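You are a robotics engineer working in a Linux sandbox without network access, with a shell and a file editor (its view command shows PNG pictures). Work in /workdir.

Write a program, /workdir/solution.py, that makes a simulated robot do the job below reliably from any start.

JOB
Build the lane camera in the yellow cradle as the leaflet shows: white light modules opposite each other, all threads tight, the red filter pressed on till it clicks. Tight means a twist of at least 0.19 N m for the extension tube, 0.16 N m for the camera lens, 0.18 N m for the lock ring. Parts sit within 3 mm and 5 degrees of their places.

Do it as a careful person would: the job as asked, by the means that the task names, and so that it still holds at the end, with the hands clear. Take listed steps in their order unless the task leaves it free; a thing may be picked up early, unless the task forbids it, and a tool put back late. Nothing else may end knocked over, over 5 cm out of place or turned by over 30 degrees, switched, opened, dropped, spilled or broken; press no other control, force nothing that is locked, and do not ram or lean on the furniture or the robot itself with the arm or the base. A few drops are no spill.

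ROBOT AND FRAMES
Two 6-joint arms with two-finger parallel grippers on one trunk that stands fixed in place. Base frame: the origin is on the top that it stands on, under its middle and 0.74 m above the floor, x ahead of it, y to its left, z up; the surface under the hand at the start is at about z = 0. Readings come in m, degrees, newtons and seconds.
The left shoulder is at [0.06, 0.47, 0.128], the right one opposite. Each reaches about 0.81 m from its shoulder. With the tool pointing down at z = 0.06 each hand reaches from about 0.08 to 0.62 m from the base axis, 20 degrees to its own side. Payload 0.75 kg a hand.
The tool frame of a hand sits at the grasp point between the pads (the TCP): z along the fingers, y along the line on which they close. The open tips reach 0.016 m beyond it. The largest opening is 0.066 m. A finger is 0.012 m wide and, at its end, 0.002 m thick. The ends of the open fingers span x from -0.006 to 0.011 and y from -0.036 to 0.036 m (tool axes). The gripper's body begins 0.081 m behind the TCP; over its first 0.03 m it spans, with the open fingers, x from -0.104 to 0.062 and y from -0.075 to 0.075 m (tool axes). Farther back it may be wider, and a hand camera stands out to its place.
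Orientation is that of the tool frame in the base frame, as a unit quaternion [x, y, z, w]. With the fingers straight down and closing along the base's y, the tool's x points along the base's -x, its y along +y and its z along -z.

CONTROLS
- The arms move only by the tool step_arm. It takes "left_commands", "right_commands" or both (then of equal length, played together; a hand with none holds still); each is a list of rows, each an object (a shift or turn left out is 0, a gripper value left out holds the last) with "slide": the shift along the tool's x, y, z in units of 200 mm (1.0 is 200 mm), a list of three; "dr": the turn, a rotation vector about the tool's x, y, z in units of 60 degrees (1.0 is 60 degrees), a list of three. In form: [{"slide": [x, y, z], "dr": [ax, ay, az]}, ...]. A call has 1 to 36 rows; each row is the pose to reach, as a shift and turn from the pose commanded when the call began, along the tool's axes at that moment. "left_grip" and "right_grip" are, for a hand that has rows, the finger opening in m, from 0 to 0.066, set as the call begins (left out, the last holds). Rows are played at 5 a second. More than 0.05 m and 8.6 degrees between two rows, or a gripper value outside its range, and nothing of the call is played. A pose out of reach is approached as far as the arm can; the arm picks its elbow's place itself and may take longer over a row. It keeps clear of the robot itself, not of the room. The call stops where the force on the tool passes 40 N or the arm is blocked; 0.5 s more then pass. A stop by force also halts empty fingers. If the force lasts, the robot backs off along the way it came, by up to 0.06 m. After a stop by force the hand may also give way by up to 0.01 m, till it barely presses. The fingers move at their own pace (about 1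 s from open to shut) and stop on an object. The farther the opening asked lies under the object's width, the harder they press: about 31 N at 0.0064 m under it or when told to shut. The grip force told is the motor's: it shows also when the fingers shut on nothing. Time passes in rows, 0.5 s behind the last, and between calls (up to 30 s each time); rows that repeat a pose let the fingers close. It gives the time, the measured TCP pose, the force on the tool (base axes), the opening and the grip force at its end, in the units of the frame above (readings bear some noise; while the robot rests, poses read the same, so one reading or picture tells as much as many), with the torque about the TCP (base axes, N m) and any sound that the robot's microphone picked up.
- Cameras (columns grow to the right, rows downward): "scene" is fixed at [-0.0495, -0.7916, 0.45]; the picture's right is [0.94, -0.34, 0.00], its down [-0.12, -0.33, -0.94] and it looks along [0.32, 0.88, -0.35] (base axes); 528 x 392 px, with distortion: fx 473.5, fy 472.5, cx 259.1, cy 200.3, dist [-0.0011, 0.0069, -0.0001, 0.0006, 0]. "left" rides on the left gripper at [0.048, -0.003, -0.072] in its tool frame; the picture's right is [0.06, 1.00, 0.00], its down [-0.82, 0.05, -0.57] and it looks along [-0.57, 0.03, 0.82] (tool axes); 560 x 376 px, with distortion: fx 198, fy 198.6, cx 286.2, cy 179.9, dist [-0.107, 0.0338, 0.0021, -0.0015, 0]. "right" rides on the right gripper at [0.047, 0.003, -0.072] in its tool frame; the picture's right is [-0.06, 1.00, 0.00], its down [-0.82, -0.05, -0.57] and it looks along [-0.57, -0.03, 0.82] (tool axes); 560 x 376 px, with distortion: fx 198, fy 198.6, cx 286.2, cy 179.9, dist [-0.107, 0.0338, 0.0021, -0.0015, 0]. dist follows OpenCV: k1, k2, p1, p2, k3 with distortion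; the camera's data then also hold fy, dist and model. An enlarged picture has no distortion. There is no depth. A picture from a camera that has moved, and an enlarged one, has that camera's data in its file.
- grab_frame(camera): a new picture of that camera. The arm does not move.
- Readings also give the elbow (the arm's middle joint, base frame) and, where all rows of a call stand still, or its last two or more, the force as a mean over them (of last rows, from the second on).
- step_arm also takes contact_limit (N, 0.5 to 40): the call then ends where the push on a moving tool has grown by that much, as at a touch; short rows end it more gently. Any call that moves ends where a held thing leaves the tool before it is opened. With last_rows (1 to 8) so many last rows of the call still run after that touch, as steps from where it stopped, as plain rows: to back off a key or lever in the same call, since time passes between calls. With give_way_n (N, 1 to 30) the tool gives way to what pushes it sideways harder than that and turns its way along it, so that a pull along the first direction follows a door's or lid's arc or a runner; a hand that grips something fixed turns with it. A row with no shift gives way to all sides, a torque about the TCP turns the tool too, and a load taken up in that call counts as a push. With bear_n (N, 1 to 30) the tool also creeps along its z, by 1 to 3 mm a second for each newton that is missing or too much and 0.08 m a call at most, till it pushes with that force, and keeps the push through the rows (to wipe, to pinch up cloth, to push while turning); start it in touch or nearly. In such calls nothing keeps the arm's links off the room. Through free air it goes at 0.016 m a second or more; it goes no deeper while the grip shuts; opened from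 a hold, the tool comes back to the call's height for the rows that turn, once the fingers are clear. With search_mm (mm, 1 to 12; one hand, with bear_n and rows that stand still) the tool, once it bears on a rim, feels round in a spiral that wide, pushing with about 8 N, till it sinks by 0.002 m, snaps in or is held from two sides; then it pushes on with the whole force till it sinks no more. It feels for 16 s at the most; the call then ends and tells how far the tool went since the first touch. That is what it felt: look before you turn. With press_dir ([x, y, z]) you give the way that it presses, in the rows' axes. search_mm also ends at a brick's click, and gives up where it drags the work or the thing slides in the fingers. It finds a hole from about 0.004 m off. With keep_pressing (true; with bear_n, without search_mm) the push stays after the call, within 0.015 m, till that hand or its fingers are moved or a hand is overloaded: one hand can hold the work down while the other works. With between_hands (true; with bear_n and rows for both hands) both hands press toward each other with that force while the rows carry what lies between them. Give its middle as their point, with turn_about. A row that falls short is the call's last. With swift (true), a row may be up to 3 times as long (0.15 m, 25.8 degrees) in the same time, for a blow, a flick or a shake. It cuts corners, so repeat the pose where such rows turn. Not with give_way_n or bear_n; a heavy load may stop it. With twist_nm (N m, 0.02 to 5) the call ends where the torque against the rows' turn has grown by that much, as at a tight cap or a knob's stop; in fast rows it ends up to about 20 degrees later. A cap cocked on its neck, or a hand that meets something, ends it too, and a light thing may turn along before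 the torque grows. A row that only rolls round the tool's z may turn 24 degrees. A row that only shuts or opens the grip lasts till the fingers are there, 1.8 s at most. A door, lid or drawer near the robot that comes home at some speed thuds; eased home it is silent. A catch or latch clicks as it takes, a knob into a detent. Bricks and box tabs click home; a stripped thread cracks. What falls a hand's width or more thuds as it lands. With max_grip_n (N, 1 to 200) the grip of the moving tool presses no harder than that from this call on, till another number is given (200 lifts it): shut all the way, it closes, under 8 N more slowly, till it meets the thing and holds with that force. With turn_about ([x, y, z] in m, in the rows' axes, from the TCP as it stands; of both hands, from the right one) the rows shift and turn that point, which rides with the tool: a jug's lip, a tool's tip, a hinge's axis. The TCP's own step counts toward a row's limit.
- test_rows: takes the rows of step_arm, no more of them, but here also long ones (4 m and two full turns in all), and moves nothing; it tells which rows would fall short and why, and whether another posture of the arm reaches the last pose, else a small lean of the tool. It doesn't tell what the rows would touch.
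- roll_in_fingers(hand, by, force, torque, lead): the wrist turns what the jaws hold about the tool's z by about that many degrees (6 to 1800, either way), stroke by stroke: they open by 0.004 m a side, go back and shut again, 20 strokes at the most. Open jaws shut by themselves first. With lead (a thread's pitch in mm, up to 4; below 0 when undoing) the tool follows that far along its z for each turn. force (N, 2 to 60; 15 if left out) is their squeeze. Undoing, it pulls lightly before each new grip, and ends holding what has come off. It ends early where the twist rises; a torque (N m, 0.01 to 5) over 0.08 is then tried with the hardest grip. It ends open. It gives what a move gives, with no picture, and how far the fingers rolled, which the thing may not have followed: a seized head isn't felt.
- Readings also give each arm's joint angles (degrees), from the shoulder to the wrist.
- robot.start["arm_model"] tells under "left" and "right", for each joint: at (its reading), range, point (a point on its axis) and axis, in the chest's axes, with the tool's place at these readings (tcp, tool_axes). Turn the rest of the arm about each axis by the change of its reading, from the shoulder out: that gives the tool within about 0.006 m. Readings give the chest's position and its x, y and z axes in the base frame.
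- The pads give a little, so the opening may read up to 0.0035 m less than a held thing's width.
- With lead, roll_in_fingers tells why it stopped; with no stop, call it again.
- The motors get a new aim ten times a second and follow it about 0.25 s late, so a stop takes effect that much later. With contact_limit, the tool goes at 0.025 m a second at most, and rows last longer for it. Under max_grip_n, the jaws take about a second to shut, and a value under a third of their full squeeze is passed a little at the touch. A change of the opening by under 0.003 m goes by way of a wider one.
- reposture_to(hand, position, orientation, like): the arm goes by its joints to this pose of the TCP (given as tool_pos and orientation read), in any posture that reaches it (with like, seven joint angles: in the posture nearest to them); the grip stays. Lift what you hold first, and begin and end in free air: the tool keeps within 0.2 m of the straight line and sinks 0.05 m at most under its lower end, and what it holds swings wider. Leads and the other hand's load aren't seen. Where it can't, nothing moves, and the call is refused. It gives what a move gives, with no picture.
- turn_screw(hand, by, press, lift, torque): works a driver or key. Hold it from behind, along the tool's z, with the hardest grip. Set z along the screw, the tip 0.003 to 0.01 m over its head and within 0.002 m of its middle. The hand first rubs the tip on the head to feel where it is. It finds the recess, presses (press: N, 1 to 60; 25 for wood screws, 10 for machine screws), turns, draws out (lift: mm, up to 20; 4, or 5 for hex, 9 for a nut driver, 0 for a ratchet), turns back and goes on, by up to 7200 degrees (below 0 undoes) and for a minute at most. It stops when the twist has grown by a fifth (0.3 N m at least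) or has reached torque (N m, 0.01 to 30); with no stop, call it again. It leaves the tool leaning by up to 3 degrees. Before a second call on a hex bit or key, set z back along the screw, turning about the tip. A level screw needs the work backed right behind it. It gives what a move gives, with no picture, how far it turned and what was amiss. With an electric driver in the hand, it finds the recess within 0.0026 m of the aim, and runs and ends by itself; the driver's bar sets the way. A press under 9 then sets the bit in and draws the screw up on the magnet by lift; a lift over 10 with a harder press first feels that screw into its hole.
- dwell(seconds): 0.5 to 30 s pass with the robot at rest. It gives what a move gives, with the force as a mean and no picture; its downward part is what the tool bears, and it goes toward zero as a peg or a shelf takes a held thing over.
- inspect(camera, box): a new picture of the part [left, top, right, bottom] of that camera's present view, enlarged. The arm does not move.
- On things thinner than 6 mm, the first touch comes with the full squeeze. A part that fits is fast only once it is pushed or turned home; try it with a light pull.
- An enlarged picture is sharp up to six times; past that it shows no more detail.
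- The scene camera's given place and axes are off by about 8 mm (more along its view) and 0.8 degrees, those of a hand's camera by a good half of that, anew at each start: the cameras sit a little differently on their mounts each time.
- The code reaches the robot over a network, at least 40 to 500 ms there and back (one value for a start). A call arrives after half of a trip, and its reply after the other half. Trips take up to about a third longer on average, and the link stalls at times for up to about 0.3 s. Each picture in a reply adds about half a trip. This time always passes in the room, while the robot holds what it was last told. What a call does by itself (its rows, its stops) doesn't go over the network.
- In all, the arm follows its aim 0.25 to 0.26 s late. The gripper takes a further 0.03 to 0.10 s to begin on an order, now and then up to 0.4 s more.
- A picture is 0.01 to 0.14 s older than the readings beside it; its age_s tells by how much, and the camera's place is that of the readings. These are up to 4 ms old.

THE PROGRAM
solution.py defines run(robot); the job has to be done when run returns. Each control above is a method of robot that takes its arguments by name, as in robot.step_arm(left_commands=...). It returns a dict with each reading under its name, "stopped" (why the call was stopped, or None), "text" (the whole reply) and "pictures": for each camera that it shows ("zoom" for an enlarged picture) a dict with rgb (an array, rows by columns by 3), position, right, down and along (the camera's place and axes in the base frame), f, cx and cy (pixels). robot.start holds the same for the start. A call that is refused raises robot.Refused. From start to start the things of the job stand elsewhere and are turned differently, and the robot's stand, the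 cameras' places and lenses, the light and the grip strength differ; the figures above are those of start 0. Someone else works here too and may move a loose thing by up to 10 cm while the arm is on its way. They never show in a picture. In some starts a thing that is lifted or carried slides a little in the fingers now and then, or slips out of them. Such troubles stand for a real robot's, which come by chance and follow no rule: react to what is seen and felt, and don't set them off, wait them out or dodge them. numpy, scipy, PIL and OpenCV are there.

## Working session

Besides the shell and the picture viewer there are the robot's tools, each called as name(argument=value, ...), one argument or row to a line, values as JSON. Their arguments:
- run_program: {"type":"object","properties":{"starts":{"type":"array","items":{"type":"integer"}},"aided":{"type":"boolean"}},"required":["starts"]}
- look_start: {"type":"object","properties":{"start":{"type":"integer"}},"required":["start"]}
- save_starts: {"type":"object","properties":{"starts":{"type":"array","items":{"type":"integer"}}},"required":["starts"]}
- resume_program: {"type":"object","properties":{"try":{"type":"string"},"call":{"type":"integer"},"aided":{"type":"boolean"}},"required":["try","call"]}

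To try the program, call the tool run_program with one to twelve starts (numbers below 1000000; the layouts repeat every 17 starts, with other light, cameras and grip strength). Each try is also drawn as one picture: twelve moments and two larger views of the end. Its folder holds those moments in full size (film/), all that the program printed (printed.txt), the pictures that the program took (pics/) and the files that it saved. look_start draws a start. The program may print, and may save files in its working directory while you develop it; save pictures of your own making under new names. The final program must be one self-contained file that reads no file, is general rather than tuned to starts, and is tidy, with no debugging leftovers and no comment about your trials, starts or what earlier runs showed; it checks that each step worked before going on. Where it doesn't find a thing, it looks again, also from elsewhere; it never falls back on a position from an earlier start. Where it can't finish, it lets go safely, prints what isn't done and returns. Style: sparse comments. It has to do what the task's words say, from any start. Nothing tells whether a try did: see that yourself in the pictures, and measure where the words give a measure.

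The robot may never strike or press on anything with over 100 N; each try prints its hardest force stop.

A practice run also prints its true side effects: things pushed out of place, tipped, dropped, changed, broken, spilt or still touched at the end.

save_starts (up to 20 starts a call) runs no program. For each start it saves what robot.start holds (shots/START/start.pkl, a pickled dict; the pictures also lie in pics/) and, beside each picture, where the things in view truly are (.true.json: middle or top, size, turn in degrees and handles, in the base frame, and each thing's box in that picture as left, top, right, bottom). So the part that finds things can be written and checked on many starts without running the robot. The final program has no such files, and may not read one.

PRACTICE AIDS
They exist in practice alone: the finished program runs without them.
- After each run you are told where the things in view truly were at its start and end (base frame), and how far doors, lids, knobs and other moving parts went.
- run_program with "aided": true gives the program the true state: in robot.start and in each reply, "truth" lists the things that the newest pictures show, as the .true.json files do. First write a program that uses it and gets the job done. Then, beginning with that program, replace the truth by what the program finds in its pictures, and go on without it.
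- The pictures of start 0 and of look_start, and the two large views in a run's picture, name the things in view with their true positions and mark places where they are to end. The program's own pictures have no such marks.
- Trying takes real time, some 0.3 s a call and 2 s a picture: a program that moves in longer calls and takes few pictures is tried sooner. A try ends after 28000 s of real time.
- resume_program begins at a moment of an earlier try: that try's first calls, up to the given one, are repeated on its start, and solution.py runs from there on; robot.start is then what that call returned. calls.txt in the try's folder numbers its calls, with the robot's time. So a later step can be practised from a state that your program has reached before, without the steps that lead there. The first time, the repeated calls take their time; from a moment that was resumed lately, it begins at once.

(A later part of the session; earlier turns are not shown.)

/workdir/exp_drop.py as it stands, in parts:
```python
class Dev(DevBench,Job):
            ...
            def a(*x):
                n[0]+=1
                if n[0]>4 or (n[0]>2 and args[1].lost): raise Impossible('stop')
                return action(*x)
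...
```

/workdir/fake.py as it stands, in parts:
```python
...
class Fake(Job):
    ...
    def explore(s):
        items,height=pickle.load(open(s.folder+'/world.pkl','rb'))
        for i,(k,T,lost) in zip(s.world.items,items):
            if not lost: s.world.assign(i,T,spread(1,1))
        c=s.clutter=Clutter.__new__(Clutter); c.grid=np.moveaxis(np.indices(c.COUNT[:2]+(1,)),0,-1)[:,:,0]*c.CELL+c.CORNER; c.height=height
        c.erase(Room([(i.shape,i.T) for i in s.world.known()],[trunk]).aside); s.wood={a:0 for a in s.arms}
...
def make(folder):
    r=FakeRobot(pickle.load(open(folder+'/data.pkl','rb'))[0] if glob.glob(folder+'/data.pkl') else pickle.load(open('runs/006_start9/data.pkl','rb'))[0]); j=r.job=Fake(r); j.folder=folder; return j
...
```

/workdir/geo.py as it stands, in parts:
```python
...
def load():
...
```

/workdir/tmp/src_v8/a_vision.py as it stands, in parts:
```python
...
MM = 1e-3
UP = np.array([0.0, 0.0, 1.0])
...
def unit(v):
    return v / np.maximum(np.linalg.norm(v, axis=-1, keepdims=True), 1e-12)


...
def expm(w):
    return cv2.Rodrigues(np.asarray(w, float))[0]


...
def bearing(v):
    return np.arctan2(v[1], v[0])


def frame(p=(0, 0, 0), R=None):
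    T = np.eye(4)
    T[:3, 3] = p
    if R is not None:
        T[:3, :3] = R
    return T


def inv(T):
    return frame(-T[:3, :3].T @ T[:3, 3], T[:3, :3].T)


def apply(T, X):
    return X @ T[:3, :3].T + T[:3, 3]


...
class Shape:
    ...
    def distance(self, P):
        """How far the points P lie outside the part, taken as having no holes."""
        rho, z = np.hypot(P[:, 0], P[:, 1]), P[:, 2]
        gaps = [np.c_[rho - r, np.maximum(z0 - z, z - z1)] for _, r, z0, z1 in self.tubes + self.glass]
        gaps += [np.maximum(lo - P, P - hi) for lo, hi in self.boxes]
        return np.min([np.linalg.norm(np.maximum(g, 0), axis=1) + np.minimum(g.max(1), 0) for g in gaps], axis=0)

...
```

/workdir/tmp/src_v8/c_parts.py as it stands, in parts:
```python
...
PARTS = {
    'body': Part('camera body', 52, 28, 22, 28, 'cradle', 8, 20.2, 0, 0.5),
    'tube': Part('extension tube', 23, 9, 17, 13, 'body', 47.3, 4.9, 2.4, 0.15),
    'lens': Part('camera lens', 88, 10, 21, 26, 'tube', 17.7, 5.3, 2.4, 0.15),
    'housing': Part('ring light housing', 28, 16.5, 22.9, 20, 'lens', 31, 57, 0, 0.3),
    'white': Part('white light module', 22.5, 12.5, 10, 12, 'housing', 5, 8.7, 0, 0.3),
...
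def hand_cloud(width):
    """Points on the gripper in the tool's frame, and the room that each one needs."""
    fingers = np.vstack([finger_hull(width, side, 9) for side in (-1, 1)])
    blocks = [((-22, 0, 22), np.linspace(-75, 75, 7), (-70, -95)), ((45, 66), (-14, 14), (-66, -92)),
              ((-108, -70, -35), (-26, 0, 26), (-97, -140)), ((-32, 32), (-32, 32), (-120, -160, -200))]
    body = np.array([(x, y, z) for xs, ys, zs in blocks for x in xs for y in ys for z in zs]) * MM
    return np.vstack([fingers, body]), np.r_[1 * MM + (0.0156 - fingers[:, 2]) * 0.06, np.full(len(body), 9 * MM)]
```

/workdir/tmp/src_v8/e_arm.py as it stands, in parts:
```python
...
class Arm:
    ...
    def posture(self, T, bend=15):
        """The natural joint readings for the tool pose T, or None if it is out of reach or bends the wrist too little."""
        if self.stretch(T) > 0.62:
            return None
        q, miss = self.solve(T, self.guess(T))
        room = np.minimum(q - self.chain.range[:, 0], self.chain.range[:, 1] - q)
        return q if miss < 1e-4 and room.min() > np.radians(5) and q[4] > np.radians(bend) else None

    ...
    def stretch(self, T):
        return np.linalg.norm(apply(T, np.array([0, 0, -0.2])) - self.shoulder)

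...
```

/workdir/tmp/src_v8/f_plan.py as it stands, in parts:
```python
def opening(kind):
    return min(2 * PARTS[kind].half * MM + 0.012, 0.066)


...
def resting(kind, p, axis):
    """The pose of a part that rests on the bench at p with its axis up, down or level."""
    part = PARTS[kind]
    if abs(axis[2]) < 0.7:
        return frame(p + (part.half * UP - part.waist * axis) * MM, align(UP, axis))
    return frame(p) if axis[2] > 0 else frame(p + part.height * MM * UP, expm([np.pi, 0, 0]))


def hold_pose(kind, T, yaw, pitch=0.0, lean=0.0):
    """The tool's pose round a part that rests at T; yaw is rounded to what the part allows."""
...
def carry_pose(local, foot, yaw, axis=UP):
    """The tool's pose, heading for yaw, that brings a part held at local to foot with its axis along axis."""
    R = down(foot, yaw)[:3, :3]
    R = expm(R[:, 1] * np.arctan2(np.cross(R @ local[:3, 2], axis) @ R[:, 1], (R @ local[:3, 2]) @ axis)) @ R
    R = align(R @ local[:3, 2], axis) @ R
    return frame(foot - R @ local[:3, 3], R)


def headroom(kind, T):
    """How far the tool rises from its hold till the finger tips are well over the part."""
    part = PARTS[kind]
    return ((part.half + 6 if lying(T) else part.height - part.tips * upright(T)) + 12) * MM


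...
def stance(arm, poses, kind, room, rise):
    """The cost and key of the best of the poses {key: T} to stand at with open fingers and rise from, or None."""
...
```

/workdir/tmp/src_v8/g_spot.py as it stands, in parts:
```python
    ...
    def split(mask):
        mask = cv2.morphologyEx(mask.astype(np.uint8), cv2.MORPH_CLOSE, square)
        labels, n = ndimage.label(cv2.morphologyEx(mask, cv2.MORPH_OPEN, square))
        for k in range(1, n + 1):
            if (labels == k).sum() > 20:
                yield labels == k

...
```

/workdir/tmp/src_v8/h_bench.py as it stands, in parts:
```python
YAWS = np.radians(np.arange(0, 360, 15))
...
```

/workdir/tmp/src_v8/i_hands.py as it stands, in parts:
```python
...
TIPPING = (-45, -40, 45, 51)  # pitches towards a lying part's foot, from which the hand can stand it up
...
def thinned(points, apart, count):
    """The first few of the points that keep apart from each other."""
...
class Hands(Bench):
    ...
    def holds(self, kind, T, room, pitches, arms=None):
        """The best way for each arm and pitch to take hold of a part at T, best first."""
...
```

```bash
cd /workdir; cat src/c_parts.py; cat src/b_kin.py; cat fake.py
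```

```text
def cradle_shape():
    s = Shape(2).rect(45, 60, 8, 24).rect(32, 32, 28.2).rect(32, 32, 8).rect(22.8, 22.8, 8)
    for x in (-1, 1):
        for y in (-1, 1):
            s.circle(4.9, 9.2, (33.1 * x, 49.3 * y), 16).line([32 * x, 32 * y, 8], [32 * x, 32 * y, 28], 6)
    for lo, hi in (([-32, -32], [-23, 32]), ([23, -32], [32, 32]), ([-32, -32], [32, -23]), ([-32, 23], [32, 32])):
        s.box(lo + [0], hi + [27])
    return s.box([-45, -60, 0], [45, 60, 8])


def body_shape():
    s = Shape(4).rect(22, 22, 46.2).rect(22, 22, 0).circle(17.4, 52).circle(13.05, 52).circle(17.4, 46.2)
    for x in (-22, 22):
        for y in (-22, 22):
            s.line([x, y, 0], [x, y, 46], 10)
    return s.box([-22, -22, 0], [22, 22, 46.2]).tube(13, 17.4, 46, 52)


POCKETS = [(38.65 * np.cos(k * np.pi / 3), 38.65 * np.sin(k * np.pi / 3)) for k in range(6)]


def housing_shape():
    s = Shape(6).circle(54, 13.7, n=100).circle(54, 0, n=100).circle(22.9, 28).circle(15.55, 28).circle(22.9, 13.7)
    for at in POCKETS:
        s.circle(10.4, 13.7, at, 30)
    return s.tube(15.5, 54, 0, 13.7).tube(15.5, 22.9, 0, 28)


def module_shape():
    return Shape().circle(10, 19.1).circle(7.8, 20.1).circle(4.8, 20.3).circle(10, 0).tube(0, 10, 0, 19.2, 16)


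def holder_shape(hx, hy, z, r, holes):
    s = Shape(2).rect(hx, hy, z, 40).box([-hx, -hy, 0], [hx, hy, z])
    for at in holes:
        s.circle(r, z, at, 20)
    return s


SHAPES = {
    'module holder': holder_shape(44, 70, 9, 11.5, [(x, y) for x in (-25, 25) for y in (-50, 0, 50)]),
    'optics holder': holder_shape(32, 108, 10, 14, [(0, -74), (0, 0), (0, 74)]),
    'cradle': cradle_shape(),
    'body': body_shape(),
    'tube': Shape().circle(16.9, 23).circle(13.9, 23).circle(10.25, 17.4).circle(17, 5.2).circle(12.5, 0, n=40)
    .tube(13.9, 16.9, 5.2, 23, 6).tube(10.25, 17, 5.2, 17.4).tube(10.25, 12.5, 0, 5.2),
    'lens': Shape(dark=True).circle(14.7, 88).circle(11.7, 88).circle(15, 81.8).circle(21, 29.6).circle(21, 8.6)
    .circle(20, 17.5).circle(20, 19.7).circle(12.5, 0).tube(0, 15, 31, 87.4, 24).tube(0, 21, 8.6, 17.4, 6)
    .tube(0, 21, 20.5, 29.6, 6).tube(0, 20, 5.5, 31).tube(0, 12.5, 0, 5.5).tube(0, 14.7, 31, 88),
    'housing': housing_shape(),
    'red': module_shape(),
    'white': module_shape(),
    'cover': Shape().circle(54, 3.5, n=100).circle(50.5, 3.5, n=100).circle(23.9, 15).circle(16.4, 15)
    .circle(23.9, 3.5).circle(16.4, 0).tube(16.4, 23.9, 0, 15).pane(54, 0, 3.5),
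    'ring': Shape().circle(21.85, 13).circle(15.7, 13).circle(15.8, 0).circle(22, 0).tube(15.8, 22, 0, 13, 5),
    'filter': Shape().circle(15.7, 17).circle(12.5, 15.9).circle(16, 5.5).circle(12.7, 5.5).circle(10.4, 0)
    .tube(0, 16, 5.5, 15.8, 8).tube(0, 10.5, 0, 5.5, 4),
}

# Sizes in mm: height; the finger tips' height over the foot, half the width held there, and the height that is held
# when the part lies; the part that it goes on, its foot's height on that one, how far it slides home, how much of that
# it has to be screwed or pressed, and its play.
Part = namedtuple('Part', 'name height tips half waist base seat entry fast play')
PARTS = {
    'body': Part('camera body', 52, 28, 22, 28, 'cradle', 8, 20.2, 0, 0.5),
    'tube': Part('extension tube', 23, 9, 17, 13, 'body', 47.3, 4.9, 2.4, 0.15),
    'lens': Part('camera lens', 88, 10, 21, 26, 'tube', 17.7, 5.3, 2.4, 0.15),
    'housing': Part('ring light housing', 28, 16.5, 22.9, 20, 'lens', 31, 57, 0, 0.3),
    'white': Part('white light module', 22.5, 12.5, 10, 12, 'housing', 5, 8.7, 0, 0.3),
    'red': Part('red light module', 22.5, 12.5, 10, 12, 'housing', 5, 8.7, 0, 0.3),
    'cover': Part('window cover', 15, 6, 23.9, 9, 'lens', 59, 29, 0, 0.7),
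    'ring': Part('lock ring', 13, 3.5, 22, 6.5, 'lens', 74, 14, 2.4, 0.3),
    'filter': Part('red filter', 17, 8, 16, 11, 'lens', 82.5, 5.5, 2, 0.2),
}
ORDER = ['body', 'tube', 'lens', 'housing'] + 2 * ['white'] + 4 * ['red'] + ['cover', 'ring', 'filter']
COLOURS = ('white', 'red')
SMALL = COLOURS + ('tube', 'filter')
TIGHT = {'tube': 0.19, 'lens': 0.16, 'ring': 0.18}
THREAD = np.radians(1080)


def finger_edges(width):
    """The straight edges of both fingers, in the tool's frame."""
    s = Shape()
    for side in (-1, 1):
        near, far, up = np.array([[7.85, -0.05, 15.6], [-1.2, -0.1, 15.5], [-12.4, 3.0, -15]]) + [0, width * 500, 0]
        s.line(near * [1, side, 1], far * [1, side, 1], 12).line(far * [1, side, 1], up * [1, side, 1], 24)
    return s


def finger_hull(width, side, steps=2):
    """Points round one finger, from its tip to its root."""
    tip = np.array([[x, y, 15.6] for x in (-1.2, 3.3, 7.9) for y in (0, 1.5)])
    root = np.array([[x, y, -45] for x in (-24, 3, 30) for y in (3, 24)])
    t = np.linspace(0, 1, steps)[:, None, None]
    return (((tip + t * (root - tip)).reshape(-1, 3) + [0, width * 500, 0]) * [1, side, 1]) * MM


@lru_cache
def hand_cloud(width):
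    """Points on the gripper in the tool's frame, and the room that each one needs."""
    fingers = np.vstack([finger_hull(width, side, 9) for side in (-1, 1)])
    blocks = [((-22, 0, 22), np.linspace(-75, 75, 7), (-70, -95)), ((45, 66), (-14, 14), (-66, -92)),
              ((-108, -70, -35), (-26, 0, 26), (-97, -140)), ((-32, 32), (-32, 32), (-120, -160, -200))]
    body = np.array([(x, y, z) for xs, ys, zs in blocks for x in xs for y in ys for z in zs]) * MM
    return np.vstack([fingers, body]), np.r_[1 * MM + (0.0156 - fingers[:, 2]) * 0.06, np.full(len(body), 9 * MM)]


class Chain:
    """Kinematics of one arm from the robot's own arm model."""
    USED = [0, 1, 3, 4, 5, 6]

    def __init__(self, start, side):
        m = start['arm_model'][side]
        chest = frame(start['chest position'], np.array(start['chest axes']).T)
        self.at = np.radians(m['at'])[self.USED]
        self.range = np.radians(m['range'])[self.USED]
        self.point = apply(chest, np.array(m['point'])[self.USED])
        self.axis = unit(np.array(m['axis'])[self.USED] @ chest[:3, :3].T)
        self.tool = chest @ frame(m['tcp'], Rot.from_matrix(np.array(m['tool_axes']).T).as_matrix())

    def forward(self, q):
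        """Tool pose, and a point and the direction of each joint's axis."""
        T, points, axes = np.eye(4), np.zeros((6, 3)), np.zeros((6, 3))
        for i in range(6):
            points[i], axes[i] = apply(T, self.point[i]), T[:3, :3] @ self.axis[i]
            R = expm(self.axis[i] * (q[i] - self.at[i]))
            T = T @ frame(self.point[i] - R @ self.point[i], R)
        return T @ self.tool, points, axes

    def jacobian(self, q):
        T, points, axes = self.forward(q)
        return T, np.vstack([np.cross(axes, T[:3, 3] - points).T, axes.T])

    def inverse(self, goal, q):
        """Joint angles near q that reach goal, and the miss that remains."""
        weight = np.array([1, 1, 1, 0.2, 0.2, 0.2])
        for _ in range(40):
            T, J = self.jacobian(q)
            e = diff(goal, T) * weight
            if np.linalg.norm(e) < 1e-6:
                break
            J = J * weight[:, None]
            dq = J.T @ np.linalg.solve(J @ J.T + 1e-5 * np.eye(6), e)
            q = np.clip(q + dq * min(1, 0.4 / np.abs(dq).max()), self.range[:, 0], self.range[:, 1])
        return q, np.linalg.norm(e)


def down(p, yaw, pitch=0.0):
    """Tool pose at p, fingers down, its camera looking towards yaw; pitch tips the fingers that way."""
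    return frame(p, rotz(yaw) @ expm([0, -pitch, 0]) @ np.diag([-1.0, 1.0, -1.0]))
# dry run of the job logic with a perfect fake robot; python3 fake.py runs/016_start2 ...
import sys,pickle,glob,time,numpy as np
src=''.join(open(f).read() for f in sorted(glob.glob('/workdir/src/[a-z]_*.py')))
exec(compile(src,'src_all','exec'))
open('/workdir/src_all','w').write(src)
np.set_printoptions(precision=0,suppress=True,linewidth=200)
V='-v' in sys.argv
class FakeRobot:
    class Refused(Exception): pass
    def __init__(s,start): s.start=start; s.state=dict(start); s.calls=0; s.clock=0; s.turned=0; s.qs=[]
    def step_arm(s,**kw):
        side='left' if 'left_commands' in kw else 'right'; rows=kw[side+'_commands']; job=s.job
        arm=[a for a in job.arms if a.side==side][0]; s.calls+=1; assert 1<=len(rows)<=36 and s.calls<3000
        T0=arm.chain.forward(arm.q)[0]; q=arm.q; last=np.eye(4); stopped=None; text=''
        if side+'_grip' in kw:
            w=kw[side+'_grip']
            if w==0:
                tip=apply(T0,np.array([.003,0,.013])); near=sorted([(i.shape.distance(apply(inv(i.T),tip[None]))[0],i) for i in job.world.known() if i.kind in PARTS and not i.fitted],key=lambda a:-a[0]); near=[i for d,i in near if d<.002]
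                w=2*PARTS[near[-1].kind].half*MM-.001 if near else 0
            s.state[side+'_width']=w
        for r in rows:
            D=frame(np.array(r.get('slide',[0,0,0]))*.2,expm(np.array(r['dr'])*np.pi/3)); d=diff(D,last); last=D
            if np.linalg.norm(d[:3])>.05 or np.linalg.norm(d[3:])>np.radians(8.6 if 'slide' in r else 24): print('ROW TOO LONG',d*1e3)
            q,miss=arm.chain.inverse(T0@D,q); s.clock+=.2; s.qs.append(q)
            if miss>1e-3: print('MISS',miss)
            if 'twist_nm' in kw:
                s.turned+=d[5]
                if s.turned>THREAD: stopped='asked'; break
            if 'contact_limit' in kw and arm.held:
                T=arm.chain.forward(q)[0]@arm.held.local; k=arm.held.kind; s.turned=0
                on=T[2,3]>.004 and np.hypot(*(T[:3,3]-job.of('cradle')[0].p)[:2])<.045
                if (T[2,3]<job.seat(k)[2,3]+(PARTS[k].fast+1)*MM) if on else apply(T,arm.held.shape.points)[:,2].min()<.001: stopped='asked'; break
            if 'bear_n' in kw: text='click'
        T=arm.chain.forward(q)[0]; s.clock+=.9
        s.state.update({side+'_tool_pos':T[:3,3],side+'_orientation':Rot.from_matrix(T[:3,:3]).as_quat(),side+'_joint angles':np.degrees(np.insert(q,2,0)),'stopped':stopped,'text':text,'clock':s.clock})
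        return dict(s.state)
Arm.FRICTION=Arm.FRICTION*0
class Fake(Job):
    pics=0
    def explore(s):
        items,height=pickle.load(open(s.folder+'/world.pkl','rb'))
        for i,(k,T,lost) in zip(s.world.items,items):
            if not lost: s.world.assign(i,T,spread(1,1))
        c=s.clutter=Clutter.__new__(Clutter); c.grid=np.moveaxis(np.indices(c.COUNT[:2]+(1,)),0,-1)[:,:,0]*c.CELL+c.CORNER; c.height=height
        c.erase(Room([(i.shape,i.T) for i in s.world.known()],[trunk]).aside); s.wood={a:0 for a in s.arms}
    def look(s,arm,items=(),*a): s.pics+=1; return None,{i:1 for i in items}
    def find_at(s,arm,item,poses,sigma,base,need=0): s.pics+=1; s.world.assign(item,poses[0],sigma); return True
    def study(s,item): pass
    def seek(s,item): raise Impossible('lost '+item.kind)
    def travel(s,arm,T):
        s.robot.qs=[]; lack=0; super().travel(arm,T); room=s.room(); gs=[room.gap(arm,q,laden(arm)) for q in s.robot.qs]; g=min(gs)
        if g<.006: print('   gap',round(g*1e3),'lack',round(lack*1e3),arm.side,T[:3,3]*1e3,arm.held and arm.held.kind,np.array(gs)*1e3,arm.pose(s.robot.qs[np.argmin(gs)])[:3,3]*1e3)
    def pick(s,item,h):
        if V or h.angles[1] or h.angles[2] or h.cost>1.5: print(' pick',item.kind,item.p*1e3,h.arm.side,round(h.cost,1),np.degrees(h.angles))
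        super().pick(item,h)
    def set_down(s,arm,foot,yaw,axis=UP,sure=True):
        print('  down',arm.held.kind,foot*1e3,axis); super().set_down(arm,foot,yaw,axis)
def make(folder):
    r=FakeRobot(pickle.load(open(folder+'/data.pkl','rb'))[0] if glob.glob(folder+'/data.pkl') else pickle.load(open('runs/006_start9/data.pkl','rb'))[0]); j=r.job=Fake(r); j.folder=folder; return j
if __name__=='__main__':
  for folder in [a for a in sys.argv[1:] if a[0]!='-']:
    print('=====',folder); t=time.time(); j=make(folder)
    try: j.build()
    except (Impossible,Retry) as e: print('FAIL',repr(e))
    j.finish(); print('cpu',round(time.time()-t),'calls',j.robot.calls,'clock',round(j.robot.clock),'pics',j.pics)
```

```bash
cd /workdir; cat src/d_world.py src/g_spot.py
```

```text
def lever(r):
    """Carries a shift and turn over to a point that lies r away on the same body."""
    A = np.eye(6)
    A[:3, 3:] = np.cross(r, np.eye(3))
    return A


def both(R):
    return np.kron(np.eye(2), R)


def spread(mm, degrees):
    """Six standard deviations from those of the shift and of the turn."""
    return np.r_[np.broadcast_to(mm, 3) * MM, np.radians(np.broadcast_to(degrees, 3))]


class Item:
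    """A thing on the bench. Its pose is kept in the frame of the hand or the part that holds it, if any."""

    def __init__(self, kind, world):
        self.kind, self.shape, self.world = kind, SHAPES[kind], world
        self.span = world.allot(spread(1, 1))
        self.local, self.holder, self.lost = np.eye(4), None, True
        self.turned, self.clicked = 0.0, False

    def pose(self):
        return self.local if self.holder is None else self.holder.pose() @ self.local

    T = property(pose)

    @property
    def p(self):
        return self.T[:3, 3]

    @property
    def fitted(self):
        return isinstance(self.holder, Item)

    def points(self):
        return apply(self.T, self.shape.points)

    def rows(self):
        """How the pose in the base frame depends on the state."""
        A = np.zeros((6, len(self.world.P)))
        if self.holder is None:
            A[:, self.span] = np.eye(6)
            return A
        base = self.holder.pose()
        A[:, self.span] = both(base[:3, :3])
        return A + lever(self.p - base[:3, 3]) @ self.holder.rows()


class World:
    """One Kalman filter over the errors of both arms, the poses of all things and the sizes they seem to have."""
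    MODEL_ERROR = np.diag(spread((0.12, 0.12, 0.2), 0.3) ** 2)

    def __init__(self):
        self.P = np.zeros((0, 0))
        self.arms, self.sizes = [], dict.fromkeys(SHAPES, 0.0)
        self.allot(np.full(len(SHAPES), 0.008))
        self.items = [Item(kind, self) for kind in ['cradle', 'module holder', 'optics holder'] + ORDER]

    def allot(self, sigma):
        n = len(self.P)
        self.P = np.pad(self.P, (0, len(sigma)))
        self.P[n:, n:] = np.diag(np.square(sigma))
        return slice(n, len(self.P))

    def known(self):
        return [item for item in self.items if not item.lost]

    def near(self, p, without=None):
        return [(o.shape, o.T) for o in self.known() if o is not without and np.linalg.norm(o.p - p) < 0.17]

    def assign(self, item, T, sigma, rows=None, holder=None):
        """Give the item a new pose, whose error is rows times the state's error plus sigma."""
        rows = np.zeros((6, len(self.P))) if rows is None else rows
        cross = rows @ self.P
        own = cross @ rows.T + np.diag(np.square(sigma))
        self.P[item.span], self.P[:, item.span] = cross, cross.T
        self.P[item.span, item.span] = own
        item.local, item.holder, item.lost = T, holder, False

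    def loosen(self, item, sigma):
        self.P[item.span, item.span] += np.diag(np.square(sigma))

    def correct(self, A, S, H, change):
        """Take in a fit that moved the quantity A x (covariance S) by change, with information H."""
        gain = self.P @ A.T
        dx = gain @ np.linalg.solve(S, change)
        self.P -= gain @ np.linalg.solve(np.eye(len(S)) + H @ S, H) @ gain.T
        self.P = (self.P + self.P.T) / 2
        for kind, d in zip(SHAPES, dx):
            self.sizes[kind] += d
        for arm in self.arms:
            arm.errors += dx[arm.span]
        for item in self.items:
            item.local = nudge(item.local, dx[item.span])

    def doubt(self, arm, view, T, rows):
        """How the pose T, as the arm's camera sees it, depends on the state, and its covariance."""
        sight = T[:3, 3] - view.T[:3, 3]
        A = rows - lever(sight) @ arm.camera_rows()
        depth = np.r_[0.003 * sight, 0, 0, 0]
        return A, A @ self.P @ A.T + self.MODEL_ERROR + np.outer(depth, depth)

    def measure(self, arm, view, shape, T, rows, others=(), need=SEEN, start=None):
        """Find a shape expected at T in the arm's picture and learn from it. Gives the match."""
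        A, S = self.doubt(arm, view, T, rows)
        found, H, met = locate(view, shape, T, S, others) if start is None else fit(view, shape, start, T, S, others)
        change = diff(found, T)
        if change @ np.linalg.solve(S, change) > 45:
            return min(met, need - 0.01)
        if met >= need:
            self.correct(A, S, H, change)
            view.T = arm.camera()
        return met

    def see(self, arm, view, item, start=None, need=SEEN):
        sight, rows = item.p - view.T[:3, 3], item.rows()
        rows[:3, list(SHAPES).index(item.kind)] = sight
        T = frame(sight * self.sizes[item.kind]) @ item.T
        return self.measure(arm, view, item.shape, T, rows, self.near(item.p, item), need, start)


def tints(view):
    """Redness, yellowness and lightness of each pixel, on a log scale."""
    c = np.log(cv2.GaussianBlur(view.rgb.astype(np.float32), (0, 0), 0.8) + 6)
    return np.dstack([c[..., 0] - c[..., 1], c[..., 1] - c[..., 2], c.mean(2)])


def bench_tint(view):
    """The commonest tint of the bench before the robot."""
    uv = view.project(np.array([(x, y, 0) for x in np.arange(0.08, 0.42, 0.005) for y in np.arange(-0.4, 0.4, 0.005)]))
    found = view.at(tints(view), uv[view.sees(uv)])
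    return np.median(found[found[:, 2] > np.median(found[:, 2]) - 0.5], axis=0)


def colours(view, wood):
    """Masks of the bare bench and of a few plain colours."""
    tint = tints(view)
    red, yellow, light = np.moveaxis(tint, 2, 0)

    def like(reference, slack):
        d = tint - reference
        return (np.hypot(d[..., 0] / 0.06, d[..., 1] / 0.09) < slack) & (d[..., 2] > -0.65 * slack) & view.clear
    first = like(wood, 1.3).astype(np.float32)
    size = (int(view.f[0] / 8) * 2 + 1,) * 2
    local = (cv2.blur(tint * first[..., None], size) + 0.05 * wood) / (cv2.blur(first, size)[..., None] + 0.05)
    return dict(bare=like(local, 1.0), red=red > 0.42, yellow=(yellow > 0.5) & (red < 0.42),
                blue=(red < -0.15) & (yellow < -0.15), dark=light < wood[2] - 0.8,
                pale=(light > wood[2] - 0.3) & (red < 0.1) & (yellow < 0.15))


def blobs(view, masks):
    """Pixel outlines of whatever stands on the bench, could be one of the things, and isn't known yet."""
    square, background = np.ones((3, 3), np.uint8), masks['bare'] | masks['part'] | masks['plate']
    inside = cv2.erode(np.pad(view.clear[1:-1, 1:-1], 1).astype(np.uint8), square, iterations=2) > 0

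    def split(mask):
        mask = cv2.morphologyEx(mask.astype(np.uint8), cv2.MORPH_CLOSE, square)
        labels, n = ndimage.label(cv2.morphologyEx(mask, cv2.MORPH_OPEN, square))
        for k in range(1, n + 1):
            if (labels == k).sum() > 20:
                yield labels == k

    def outline(mask):
        rim = (cv2.dilate(mask.astype(np.uint8), square, iterations=2) > 0) & ~mask
        uv = cv2.convexHull(np.argwhere(mask)[:, ::-1].astype(np.int32))[:, 0].astype(float)
        X = view.on_plane(uv, 0.01)
        x, y, _ = X.mean(0)
        width = np.linalg.norm(X[:, None] - X, axis=2).max()
        apart = background[rim].mean() > 0.35 and inside[rim].mean() > 0.7
        near = 0 < x < 0.66 and abs(y) < 0.66 and trunk(X).min() > -0.01
        return [(width, uv)] if apart and near and 0.012 < width < 0.27 else []
    found = []
    for mask in split(inside & ~background):
        found += outline(mask) or [blob for part in split(mask & ~masks['pale']) for blob in outline(part)]
    return [uv for _, uv in sorted(found, key=lambda blob: -blob[0])]


def rests(kind, p, fallen):
    """The ways in which a thing may rest at p, each as a list of poses."""
    shape = SHAPES[kind]
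    step = max(2.5 * MM / shape.radius, 0.12)
    ways = [[frame(p, rotz(a)) for a in (np.arange(0, 2 * np.pi / shape.fold, step) if shape.fold else [0])]]
    if fallen and kind in SMALL + ('body', 'lens'):
        level = frame(PARTS[kind].half * MM * UP, expm([0, np.pi / 2, 0])) @ frame(-shape.middle)
        ways.append([frame(p, rotz(a)) @ level for a in np.arange(0, 2 * np.pi, step)])
    if fallen and kind in SMALL:
        ways.append([resting(kind, p, -UP)])
    return ways


def rest_sigma(T, flat, mm=20):
    """How far a thing that rests at about T may be from there; flat if it has the bare bench to itself."""
    if lying(T):
        return spread((mm, mm, 4), (5, 5, 10))
    return spread((mm, mm, 0.2), (0.3, 0.3, 10)) if flat else spread((mm, mm, 4), (4, 4, 10))


def appearance(view, masks, shape, T):
    """The share of each mask on a shape at T and just round it, and how much of the shape is in view."""
    X, eye, back = apply(T, shape.points), view.T[:3, 3], inv(T)
    scale = view.scale(X.mean(0))
    rim = view.hull(X, 5 * MM * scale + 1) & ~view.hull(X, 2 * MM * scale + 1) & view.clear
    uv = np.argwhere(view.hull(X) & view.clear)[:, ::-1].astype(float)
    if len(uv) < 30 or not rim.any():
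        return dict.fromkeys(masks, 0.0), dict.fromkeys(masks, 0.0), 0.0
    uv = uv[::len(uv) // 500 + 1]
    solid = shape.hides(apply(back, eye + view.rays(uv)), apply(back, eye))
    uv = uv[solid] if solid.sum() > 10 else uv
    return ({name: view.at(mask, uv).mean() for name, mask in masks.items()},
            {name: mask[rim].mean() for name, mask in masks.items()}, view.sees(view.project(X)).mean())


# A colour that each thing shows, and its least share.
TELLTALES = {'cradle': ('yellow', 0.1), 'body': ('blue', 0.15), 'lens': ('dark', 0.35), 'ring': ('yellow', 0.25),
             'filter': ('red', 0.08), 'red': ('red', 0.12), 'white': ('pale', 0.2)}


def identify(view, masks, outline, S, others, flat, fallen):
    """The thing that best explains what is new within outline: its score, kind, and rough and fitted poses."""
    width = np.linalg.norm(outline[:, None] - outline, axis=2).max()
    p = (outline.min(0) + outline.max(0)) / 2 * [1, 1, 0]
    new = view.hull(outline, 3) & view.clear & ~masks['bare'] & ~masks['part']
    area = view.scale(p) ** -2
    tried = []
    for kind, shape in SHAPES.items():
        colour, least = TELLTALES.get(kind, (None, 0))
        size = shape.radius ** 2
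        if shape.radius > 0.8 * width + 0.006 or new.sum() * area < 0.6 * size \
                or colour and (new & masks[colour]).sum() * area < least * size \
                or kind not in PARTS and any(shape is other for other, _ in others):
            continue
        grain = max(MM, shape.radius / 20)
        for poses in rests(kind, p, kind in fallen):
            score, rough = search(view, shape, poses, max(width / 2 - 0.5 * shape.radius, 0) + 0.012, (), grain, new)
            tried.append((score, kind, rough, grain))
    best = (0.0, None, None, None)
    for _, kind, rough, grain in sorted(tried, key=lambda t: -t[0] * (1 + 8 * SHAPES[t[1]].radius))[:6]:
        prior = S + np.diag(rest_sigma(rough, flat(kind, rough[:3, 3])) ** 2)
        T, _, met = fit(view, SHAPES[kind], rough, rough, prior, others, grain)
        on, rim, whole = appearance(view, masks, SHAPES[kind], T)
        colour, least = TELLTALES.get(kind, ('bare', 0))
        if on[colour] < least or kind in ('white', 'tube') and max(on['red'], on['blue']) > 0.05:
            continue
        plain = not upright(T) and kind in ('white', 'tube')
        apart = (rim['bare'] / 0.85) ** 2 if plain else min(rim['bare'] + rim['part'] + rim['plate'], 1) / 0.6
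        score = met * np.prod(np.minimum([(1 - on['bare']) / 0.6, (1 - on['part']) / 0.6, apart, whole / 0.7], 1))
        score *= (1 if upright(T) else 0.9 if lying(T) else 0.8) * (1.35 if kind == 'lens' else 1.25 if kind == 'body' and upright(T) else 1)
        if score > best[0]:
            best = (score, kind, rough, T)
    return best


class Clutter:
    """Whatever else stands on the bench, carved from pictures that show the bare bench past it."""
    CELL, CORNER, COUNT = 0.005, np.array([0.02, -0.66, 0.0]), (140, 265, 60)

    def __init__(self, sights, known):
        self.grid = grid = np.moveaxis(np.indices(self.COUNT[:2] + (1,)), 0, -1)[:, :, 0] * self.CELL + self.CORNER
        unknown = (self.away(known) > 0.012) & (trunk(grid.reshape(-1, 3)).reshape(self.COUNT[:2]) > 0.03)
        blocked, height = unknown.copy(), np.zeros(self.COUNT[:2])
        for z in np.arange(0, 0.275, 0.01):
            X = grid[blocked] + z * UP
            free, shown = np.zeros((2, len(X)))
            for view, bare in sights:
                uv = view.project(X)
                ok = view.sees(uv) & ((X - view.T[:3, 3]) @ view.T[:3, 2] > 0.05)
                free += ok & view.at(bare, uv)
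                shown += ok
            blocked[blocked] = (free < np.where(shown > 3, 2, 1)) & ((shown > 0) | (z < 0.1))
            if z == 0:
                blocked = ndimage.binary_opening(blocked, np.ones((2, 2)))
                footprint = ndimage.binary_closing(np.pad(blocked, 3, 'edge'), np.ones((5, 5)))[3:-3, 3:-3] & unknown
            height[blocked] = z + 0.01
        self.height = self.slope_leaflets(ndimage.maximum_filter(height, 7) * footprint, grid)
        self.erase(known)

    def away(self, known):
        return np.min([known(self.grid.reshape(-1, 3) + z * UP) for z in (0.003, 0.015)], axis=0).reshape(self.COUNT[:2])

    def erase(self, known):
        """Drop what is no more than known things and their shadows."""
        away = self.away(known)
        labels, n = ndimage.label((self.height > 0) & (away > 0.01))
        self.height *= np.r_[False, ndimage.maximum(away, labels, np.arange(1, n + 1)) > 0.035][labels]
        solid = self.height[..., None] > np.arange(self.COUNT[2]) * self.CELL
        self.gaps = ndimage.distance_transform_edt(~solid) * self.CELL - self.CELL / 2

    def slope_leaflets(self, height, grid):
        """Tall things with a long straight foot that faces the robot are leaflets, which lean back from it."""
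        foot = grid[1:][(height[1:] > 0) & (height[:-1] == 0) & (np.abs(grid[1:, :, 0] - 0.48) < 0.12)]
        backs = np.array([rotz(a)[:, 0] for a in np.radians(np.arange(-30, 30.1, 0.5))])
        sloped = height.copy()
        for _ in range(6):
            if len(foot) < 40:
                break
            offsets = backs @ foot.T
            inliers = (np.abs(offsets[:, :, None] - offsets[:, None, :]) < 0.004) & (cdist(foot, foot) < 0.25)
            k, i = np.unravel_index(inliers.sum(2).argmax(), offsets.shape)
            line = foot[inliers[k, i]]
            line = line[np.argsort(line[:, 1])]
            run = max(np.split(line, np.flatnonzero(np.diff(line[:, 1]) > 0.08) + 1), key=len)
            foot = foot[cdist(foot, run).min(1) > 0.012]
            s, d = (grid - run[0]) @ np.cross(UP, backs[k]), (grid - run.mean(0)) @ backs[k]
            front = (s > -0.03) & (s < np.linalg.norm(run[-1] - run[0]) + 0.03) & (d > -0.01) & (d < 0.1) & (height > 0)
            if len(run) * self.CELL > 0.2 and (height[front] > 0.15).mean() > 0.6:
                sloped[front] = np.minimum(sloped, 2.8 * np.maximum(d, 0.005))[front]
        return sloped

    def __call__(self, X):
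        cells = (X - self.CORNER) / self.CELL
        outside = np.linalg.norm(cells - cells.clip(0, np.array(self.COUNT) - 1), axis=1) * self.CELL
        return np.hypot(ndimage.map_coordinates(self.gaps, cells.T, order=1, mode='nearest').clip(0), outside)
```

```bash
cd /workdir; export OMP_NUM_THREADS=1 OPENBLAS_NUM_THREADS=1; cat > tmp/t1.py <<'E'
import sys; sys.argv=['x']
exec(open('fake.py').read().split("if __name__")[0])
np.set_printoptions(precision=2,suppress=True,linewidth=200)
for folder,ns in(('runs/023_start124',(58,65,72,79,86,135)),('runs/023_start119',(320,327,334,355))):
  j=make(folder); j.explore()
  start,LOG=pickle.load(open(folder+'/data.pkl','rb'))
  for l in LOG:
    if l['what']=='look' and l['n'] in ns:
        idx,kind,T,held,m=l['items'][0]
        it=j.world.items[idx]; it.local=T
        room=j.room([it])
        hs=j.holds(kind,T,room,TIPPING)
        print(l['n'],kind,T[:3,3]*1e3,T[:3,2],[(round(h.cost,1),h.arm.side,np.degrees(h.angles).round()) for h in hs])
        T2=resting(kind,apply(T,PARTS[kind].waist*MM*UP)*[1,1,0],unit(T[:3,2]*[1,1,0]))
        hs=j.holds(kind,T2,room,TIPPING)
        print('    ideal',T2[:3,3]*1e3,[(round(h.cost,1),h.arm.side,np.degrees(h.angles).round()) for h in hs])
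        for pitch in TIPPING:
            yaw=bearing(T[:3,2])+np.pi*(pitch>0)
            P=hold_pose(kind,T,yaw,np.radians(pitch)); pts,needs=hand_cloud(opening(kind)); g=room.distance(apply(P,pts))-needs
            print('      ',pitch,round(g.min()*1e3,1),pts[g.argmin()]*1e3,apply(P,pts)[g.argmin()]*1e3,round(j.arms[1].stretch(P),3),j.arms[1].posture(P) is not None)
E
python3 tmp/t1.py
```

```text
58 red [ 418.1  -360.43    9.57] [ 1.    0.   -0.06] [(np.float64(1.6), 'right', array([  0., -40.,   0.])), (np.float64(3.3), 'right', array([180.,  45.,   0.]))]
    ideal [ 418.08 -360.43   10.  ] [(np.float64(1.4), 'right', array([  0., -40.,   0.])), (np.float64(3.1), 'right', array([180.,  45.,   0.]))]
       -45 -3.3 [-108.  -26.  -97.] [ 583.95 -386.37    5.73] 0.533 True
       -40 0.5 [ -1.2 -16.   15.6] [ 429.44 -376.42    1.55] 0.52 True
       45 0.1 [  7.9 -16.   15.6] [ 429.29 -344.42    1.13] 0.529 True
       51 -1.5 [ 66. -14. -66.] [ 528.47 -346.39    7.46] 0.543 True
65 red [ 417.2  -359.49    9.8 ] [ 1.   -0.   -0.06] [(np.float64(1.6), 'right', array([ -0., -40.,   0.])), (np.float64(3.3), 'right', array([180.,  45.,   0.]))]
    ideal [ 417.18 -359.49   10.  ] [(np.float64(1.5), 'right', array([ -0., -40.,   0.])), (np.float64(3.1), 'right', array([180.,  45.,   0.]))]
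       -45 -3.0 [-108.  -26.  -97.] [ 582.96 -386.05    5.96] 0.532 True
       -40 0.8 [ -1.2 -16.   15.6] [ 428.49 -375.53    1.78] 0.52 True
       45 0.4 [  7.9 -16.   15.6] [ 428.46 -343.53    1.37] 0.528 True
       51 -1.3 [ 66. -14. -66.] [ 527.63 -345.86    7.69] 0.542 True
72 red [ 417.49 -359.62   10.27] [ 1.    0.   -0.04] [(np.float64(1.5), 'right', array([  0., -40.,   0.])), (np.float64(3.2), 'right', array([180.,  45.,   0.]))]
    ideal [ 417.48 -359.62   10.  ] [(np.float64(1.4), 'right', array([  0., -40.,   0.])), (np.float64(3.1), 'right', array([180.,  45.,   0.]))]
       -45 -2.3 [-108.  -26.  -97.] [ 583.45 -384.93    6.67] 0.532 True
       -40 1.5 [ -1.2 -16.   15.6] [ 428.91 -375.57    2.49] 0.52 True
       45 1.1 [  7.9 -16.   15.6] [ 428.63 -343.57    2.08] 0.529 True
       51 -0.6 [ 66. -14. -66.] [ 527.82 -345.16    8.4 ] 0.542 True
79 red [ 419.59 -360.03    9.88] [ 1.    0.   -0.06] [(np.float64(1.6), 'right', array([  0., -40.,   0.])), (np.float64(3.3), 'right', array([180.,  45.,   0.]))]
    ideal [ 419.57 -360.03   10.  ] [(np.float64(1.4), 'right', array([  0., -40.,   0.])), (np.float64(3.1), 'right', array([180.,  45.,   0.]))]
       -45 -3.0 [-108.  -26.  -97.] [ 585.5  -385.61    6.05] 0.534 True
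       -40 0.9 [ -1.2 -16.   15.6] [ 430.97 -376.      1.86] 0.522 True
       45 0.5 [  7.9 -16.   15.6] [ 430.75 -344.      1.45] 0.53 True
       51 -1.2 [ 66. -14. -66.] [ 529.93 -345.75    7.78] 0.544 True
86 red [ 418.4  -362.48   10.3 ] [ 1.    0.   -0.05] [(np.float64(1.5), 'right', array([  0., -40.,   0.])), (np.float64(3.2), 'right', array([180.,  45.,   0.]))]
    ideal [ 418.38 -362.48   10.  ] [(np.float64(1.4), 'right', array([  0., -40.,   0.])), (np.float64(3.1), 'right', array([180.,  45.,   0.]))]
       -45 -2.5 [-108.  -26.  -97.] [ 584.35 -387.83    6.53] 0.533 True
       -40 1.3 [ -1.2 -16.   15.6] [ 429.8  -378.44    2.34] 0.521 True
       45 0.9 [  7.9 -16.   15.6] [ 429.54 -346.44    1.93] 0.529 True
       51 -0.7 [ 66. -14. -66.] [ 528.72 -348.05    8.25] 0.543 True
135 red [ 418.31 -359.14   10.1 ] [ 1.    0.   -0.02] [(np.float64(1.5), 'right', array([  0., -40.,   0.])), (np.float64(3.1), 'right', array([180.,  45.,   0.]))]
    ideal [ 418.31 -359.14   10.  ] [(np.float64(1.5), 'right', array([  0., -40.,   0.])), (np.float64(3.1), 'right', array([180.,  45.,   0.]))]
       -45 -2.2 [-108.  -26.  -97.] [ 584.2  -384.97    6.79] 0.533 True
       -40 1.6 [ -1.2 -16.   15.6] [ 429.69 -375.13    2.6 ] 0.521 True
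       45 1.2 [  7.9 -16.   15.6] [ 429.52 -343.13    2.19] 0.529 True
       51 -0.5 [ 66. -14. -66.] [ 528.69 -345.03    8.51] 0.543 True
320 red [ 481.23 -355.52    9.69] [ 0.87 -0.49 -0.06] [(np.float64(2.1), 'right', array([-30., -40.,   0.])), (np.float64(3.4), 'right', array([150.,  45.,   0.]))]
    ideal [ 481.21 -355.51   10.  ] [(np.float64(2.1), 'right', array([-30., -40.,   0.])), (np.float64(3.2), 'right', array([150.,  45.,   0.]))]
       -45 -3.1 [-108.  -26.  -97.] [ 612.62 -460.      5.89] 0.564 True
       -40 0.7 [ -1.2 -16.   15.6] [ 483.19 -375.03    1.71] 0.553 True
       45 0.3 [  7.9 -16.   15.6] [ 498.87 -347.13    1.3 ] 0.56 True
       51 -1.4 [ 66. -14. -66.] [ 584.13 -397.83    7.62] 0.572 True
327 red [ 481.01 -352.3     9.69] [ 0.86 -0.5  -0.04] [(np.float64(2.0), 'right', array([-30., -40.,   0.])), (np.float64(3.3), 'right', array([150.,  45.,   0.]))]
    ideal [ 481.  -352.3   10. ] [(np.float64(2.0), 'right', array([-30., -40.,   0.])), (np.float64(3.2), 'right', array([150.,  45.,   0.]))]
       -45 -2.9 [-108.  -26.  -97.] [ 611.35 -458.12    6.11] 0.563 True
       -40 0.9 [ -1.2 -16.   15.6] [ 482.79 -371.84    1.93] 0.553 True
       45 0.5 [  7.9 -16.   15.6] [ 498.74 -344.1     1.52] 0.559 True
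       51 -1.2 [ 66. -14. -66.] [ 583.49 -395.67    7.84] 0.571 True
334 red [ 480.32 -353.03    9.94] [ 0.86 -0.5  -0.06] [(np.float64(1.9), 'right', array([-30., -40.,   0.])), (np.float64(3.3), 'right', array([150.,  45.,   0.]))]
    ideal [ 480.31 -353.02   10.  ] [(np.float64(1.9), 'right', array([-30., -40.,   0.])), (np.float64(3.2), 'right', array([150.,  45.,   0.]))]
       -45 -2.9 [-108.  -26.  -97.] [ 610.78 -458.67    6.1 ] 0.562 True
       -40 0.9 [ -1.2 -16.   15.6] [ 482.11 -372.56    1.92] 0.552 True
       45 0.5 [  7.9 -16.   15.6] [ 498.04 -344.8     1.51] 0.559 True
       51 -1.2 [ 66. -14. -66.] [ 582.85 -396.26    7.83] 0.571 True
355 red [ 480.43 -354.68    9.41] [ 0.87 -0.5  -0.03] [(np.float64(1.9), 'right', array([-30., -40.,   0.])), (np.float64(3.3), 'right', array([150.,  45.,   0.]))]
    ideal [ 480.43 -354.68   10.  ] [(np.float64(1.9), 'right', array([-30., -40.,   0.])), (np.float64(3.2), 'right', array([150.,  45.,   0.]))]
       -45 -3.1 [-108.  -26.  -97.] [ 611.05 -460.15    5.91] 0.562 True
       -40 0.7 [ -1.2 -16.   15.6] [ 482.26 -374.21    1.72] 0.552 True
       45 0.3 [  7.9 -16.   15.6] [ 498.15 -346.43    1.31] 0.559 True
       51 -1.4 [ 66. -14. -66.] [ 583.03 -397.77    7.63] 0.571 True
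```

```bash
cd /workdir; export OMP_NUM_THREADS=1 OPENBLAS_NUM_THREADS=1; cat > tmp/t2.py <<'E'
import sys; sys.argv=['x']
exec(open('fake.py').read().split("if __name__")[0])
np.set_printoptions(precision=2,suppress=True,linewidth=200)
for TIPPING in ((-45,-40,45,51),(-45,-43,-40,45,49,51)):
 for folder,ns in(('runs/023_start124',(58,72,135)),('runs/023_start119',(320,327,355))):
  j=make(folder); j.explore()
  j.pick=lambda it,h:print('  pick',h.arm.side,round(h.cost,1),np.degrees(h.angles),end='')
  j.set_down=lambda *a:print('  down',a[1:])
  j.lay_ready=lambda *a:print('  LAY')
  start,LOG=pickle.load(open(folder+'/data.pkl','rb'))
  for l in LOG:
    if l['what']=='look' and l['n'] in ns:
        idx,kind,T,held,m=l['items'][0]
        it=j.world.items[idx]
        for tilt in (-3,0,3,6):
            it.local=T@frame([0,0,.012]); it.local=frame(it.local[:3,3],expm(np.radians(tilt)*unit(np.cross(T[:3,2],UP)))@T[:3,:3])@frame([0,0,-.012])
            room=j.room([it]); t=time.time()
            rise, spots = headroom(kind, np.eye(4)), j.spots(it, room, j.arms)
            res=[]
            for hold in j.holds(kind,it.T,room,TIPPING):
                arm=hold.arm; local=inv(hold_pose(kind, it.T, *hold.angles)) @ it.T
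                near = np.linalg.norm((spots - arm.shoulder)[:, :2], axis=1) < 0.585 + 0.19 * abs(local[0, 2])
                ok=False
                for spot in thinned(spots[near], 0.03, 16):
                    way = stance(arm, {yaw: carry_pose(local, spot, yaw) for yaw in YAWS}, kind, room, rise)
                    if way: ok=True; break
                res.append((round(np.degrees(hold.angles[1])),ok))
            print(l['n'],round(np.degrees(it.T[2,2]),1),res,round(time.time()-t,1))
E
python3 tmp/t2.py
```

```text
58 -6.5 [(-40, False), (45, False)] 0.2
58 -3.5 [(-40, False), (45, False)] 0.2
58 -0.5 [(-40, True), (45, False)] 0.2
58 2.5 [(-40, True), (45, True)] 0.1
72 -5.3 [(-40, False), (45, False)] 0.2
72 -2.3 [(-40, False), (45, False)] 0.2
72 0.7 [(-40, True), (45, True)] 0.1
72 3.7 [(-40, True), (45, True)] 0.1
135 -4.0 [(-40, False), (45, False)] 0.2
135 -1.0 [(-40, True), (45, False)] 0.2
135 2.0 [(-40, True), (45, True)] 0.1
135 5.0 [(-40, True), (45, True)] 0.1
320 -6.2 [(-40, False), (45, False)] 0.2
320 -3.3 [(-40, False), (45, False)] 0.2
320 -0.3 [(-40, True), (45, False)] 0.2
320 2.7 [(-40, True), (45, True)] 0.1
327 -5.2 [(-40, False), (45, False)] 0.2
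327 -2.2 [(-40, False), (45, False)] 0.2
327 0.8 [(-40, True), (45, True)] 0.1
327 3.8 [(-40, True), (45, True)] 0.1
355 -4.9 [(-40, False), (45, False)] 0.2
355 -1.9 [(-40, True), (45, False)] 0.2
355 1.1 [(-40, True), (45, True)] 0.1
355 4.1 [(-40, True), (45, True)] 0.1
58 -6.5 [(-40, False), (-43, False), (45, False), (49, False)] 0.4
58 -3.5 [(-40, False), (-43, True), (45, False), (49, True)] 0.3
58 -0.5 [(-40, True), (-43, True), (45, False), (49, True)] 0.2
58 2.5 [(-40, True), (-43, True), (45, True), (49, True)] 0.1
72 -5.3 [(-40, False), (-43, False), (45, False), (49, False)] 0.5
72 -2.3 [(-40, False), (-43, True), (45, False), (49, True)] 0.3
72 0.7 [(-40, True), (-43, True), (45, True), (49, True)] 0.1
72 3.7 [(-40, True), (-43, True), (45, True), (49, True)] 0.1
135 -4.0 [(-40, False), (-43, True), (45, False), (49, False)] 0.4
135 -1.0 [(-40, True), (-43, True), (45, False), (49, True)] 0.2
135 2.0 [(-40, True), (-43, True), (45, True), (49, True)] 0.1
135 5.0 [(-40, True), (-43, True), (45, True), (49, True)] 0.2
320 -6.2 [(-40, False), (-43, False), (45, False), (49, False)] 0.4
320 -3.3 [(-40, False), (-43, True), (45, False), (49, True)] 0.3
320 -0.3 [(-40, True), (-43, True), (45, False), (49, True)] 0.2
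320 2.7 [(-40, True), (-43, True), (45, True), (49, True)] 0.2
327 -5.2 [(-40, False), (-43, False), (45, False), (49, False)] 0.5
327 -2.2 [(-40, False), (-43, True), (45, False), (49, True)] 0.3
327 0.8 [(-40, True), (-43, True), (45, True), (49, True)] 0.2
327 3.8 [(-40, True), (-43, True), (45, True), (49, True)] 0.2
355 -4.9 [(-40, False), (-43, True), (45, False), (49, False)] 0.4
355 -1.9 [(-40, True), (-43, True), (45, False), (49, True)] 0.2
355 1.1 [(-40, True), (-43, True), (45, True), (49, True)] 0.2
355 4.1 [(-40, True), (-43, True), (45, True), (49, True)] 0.2
```

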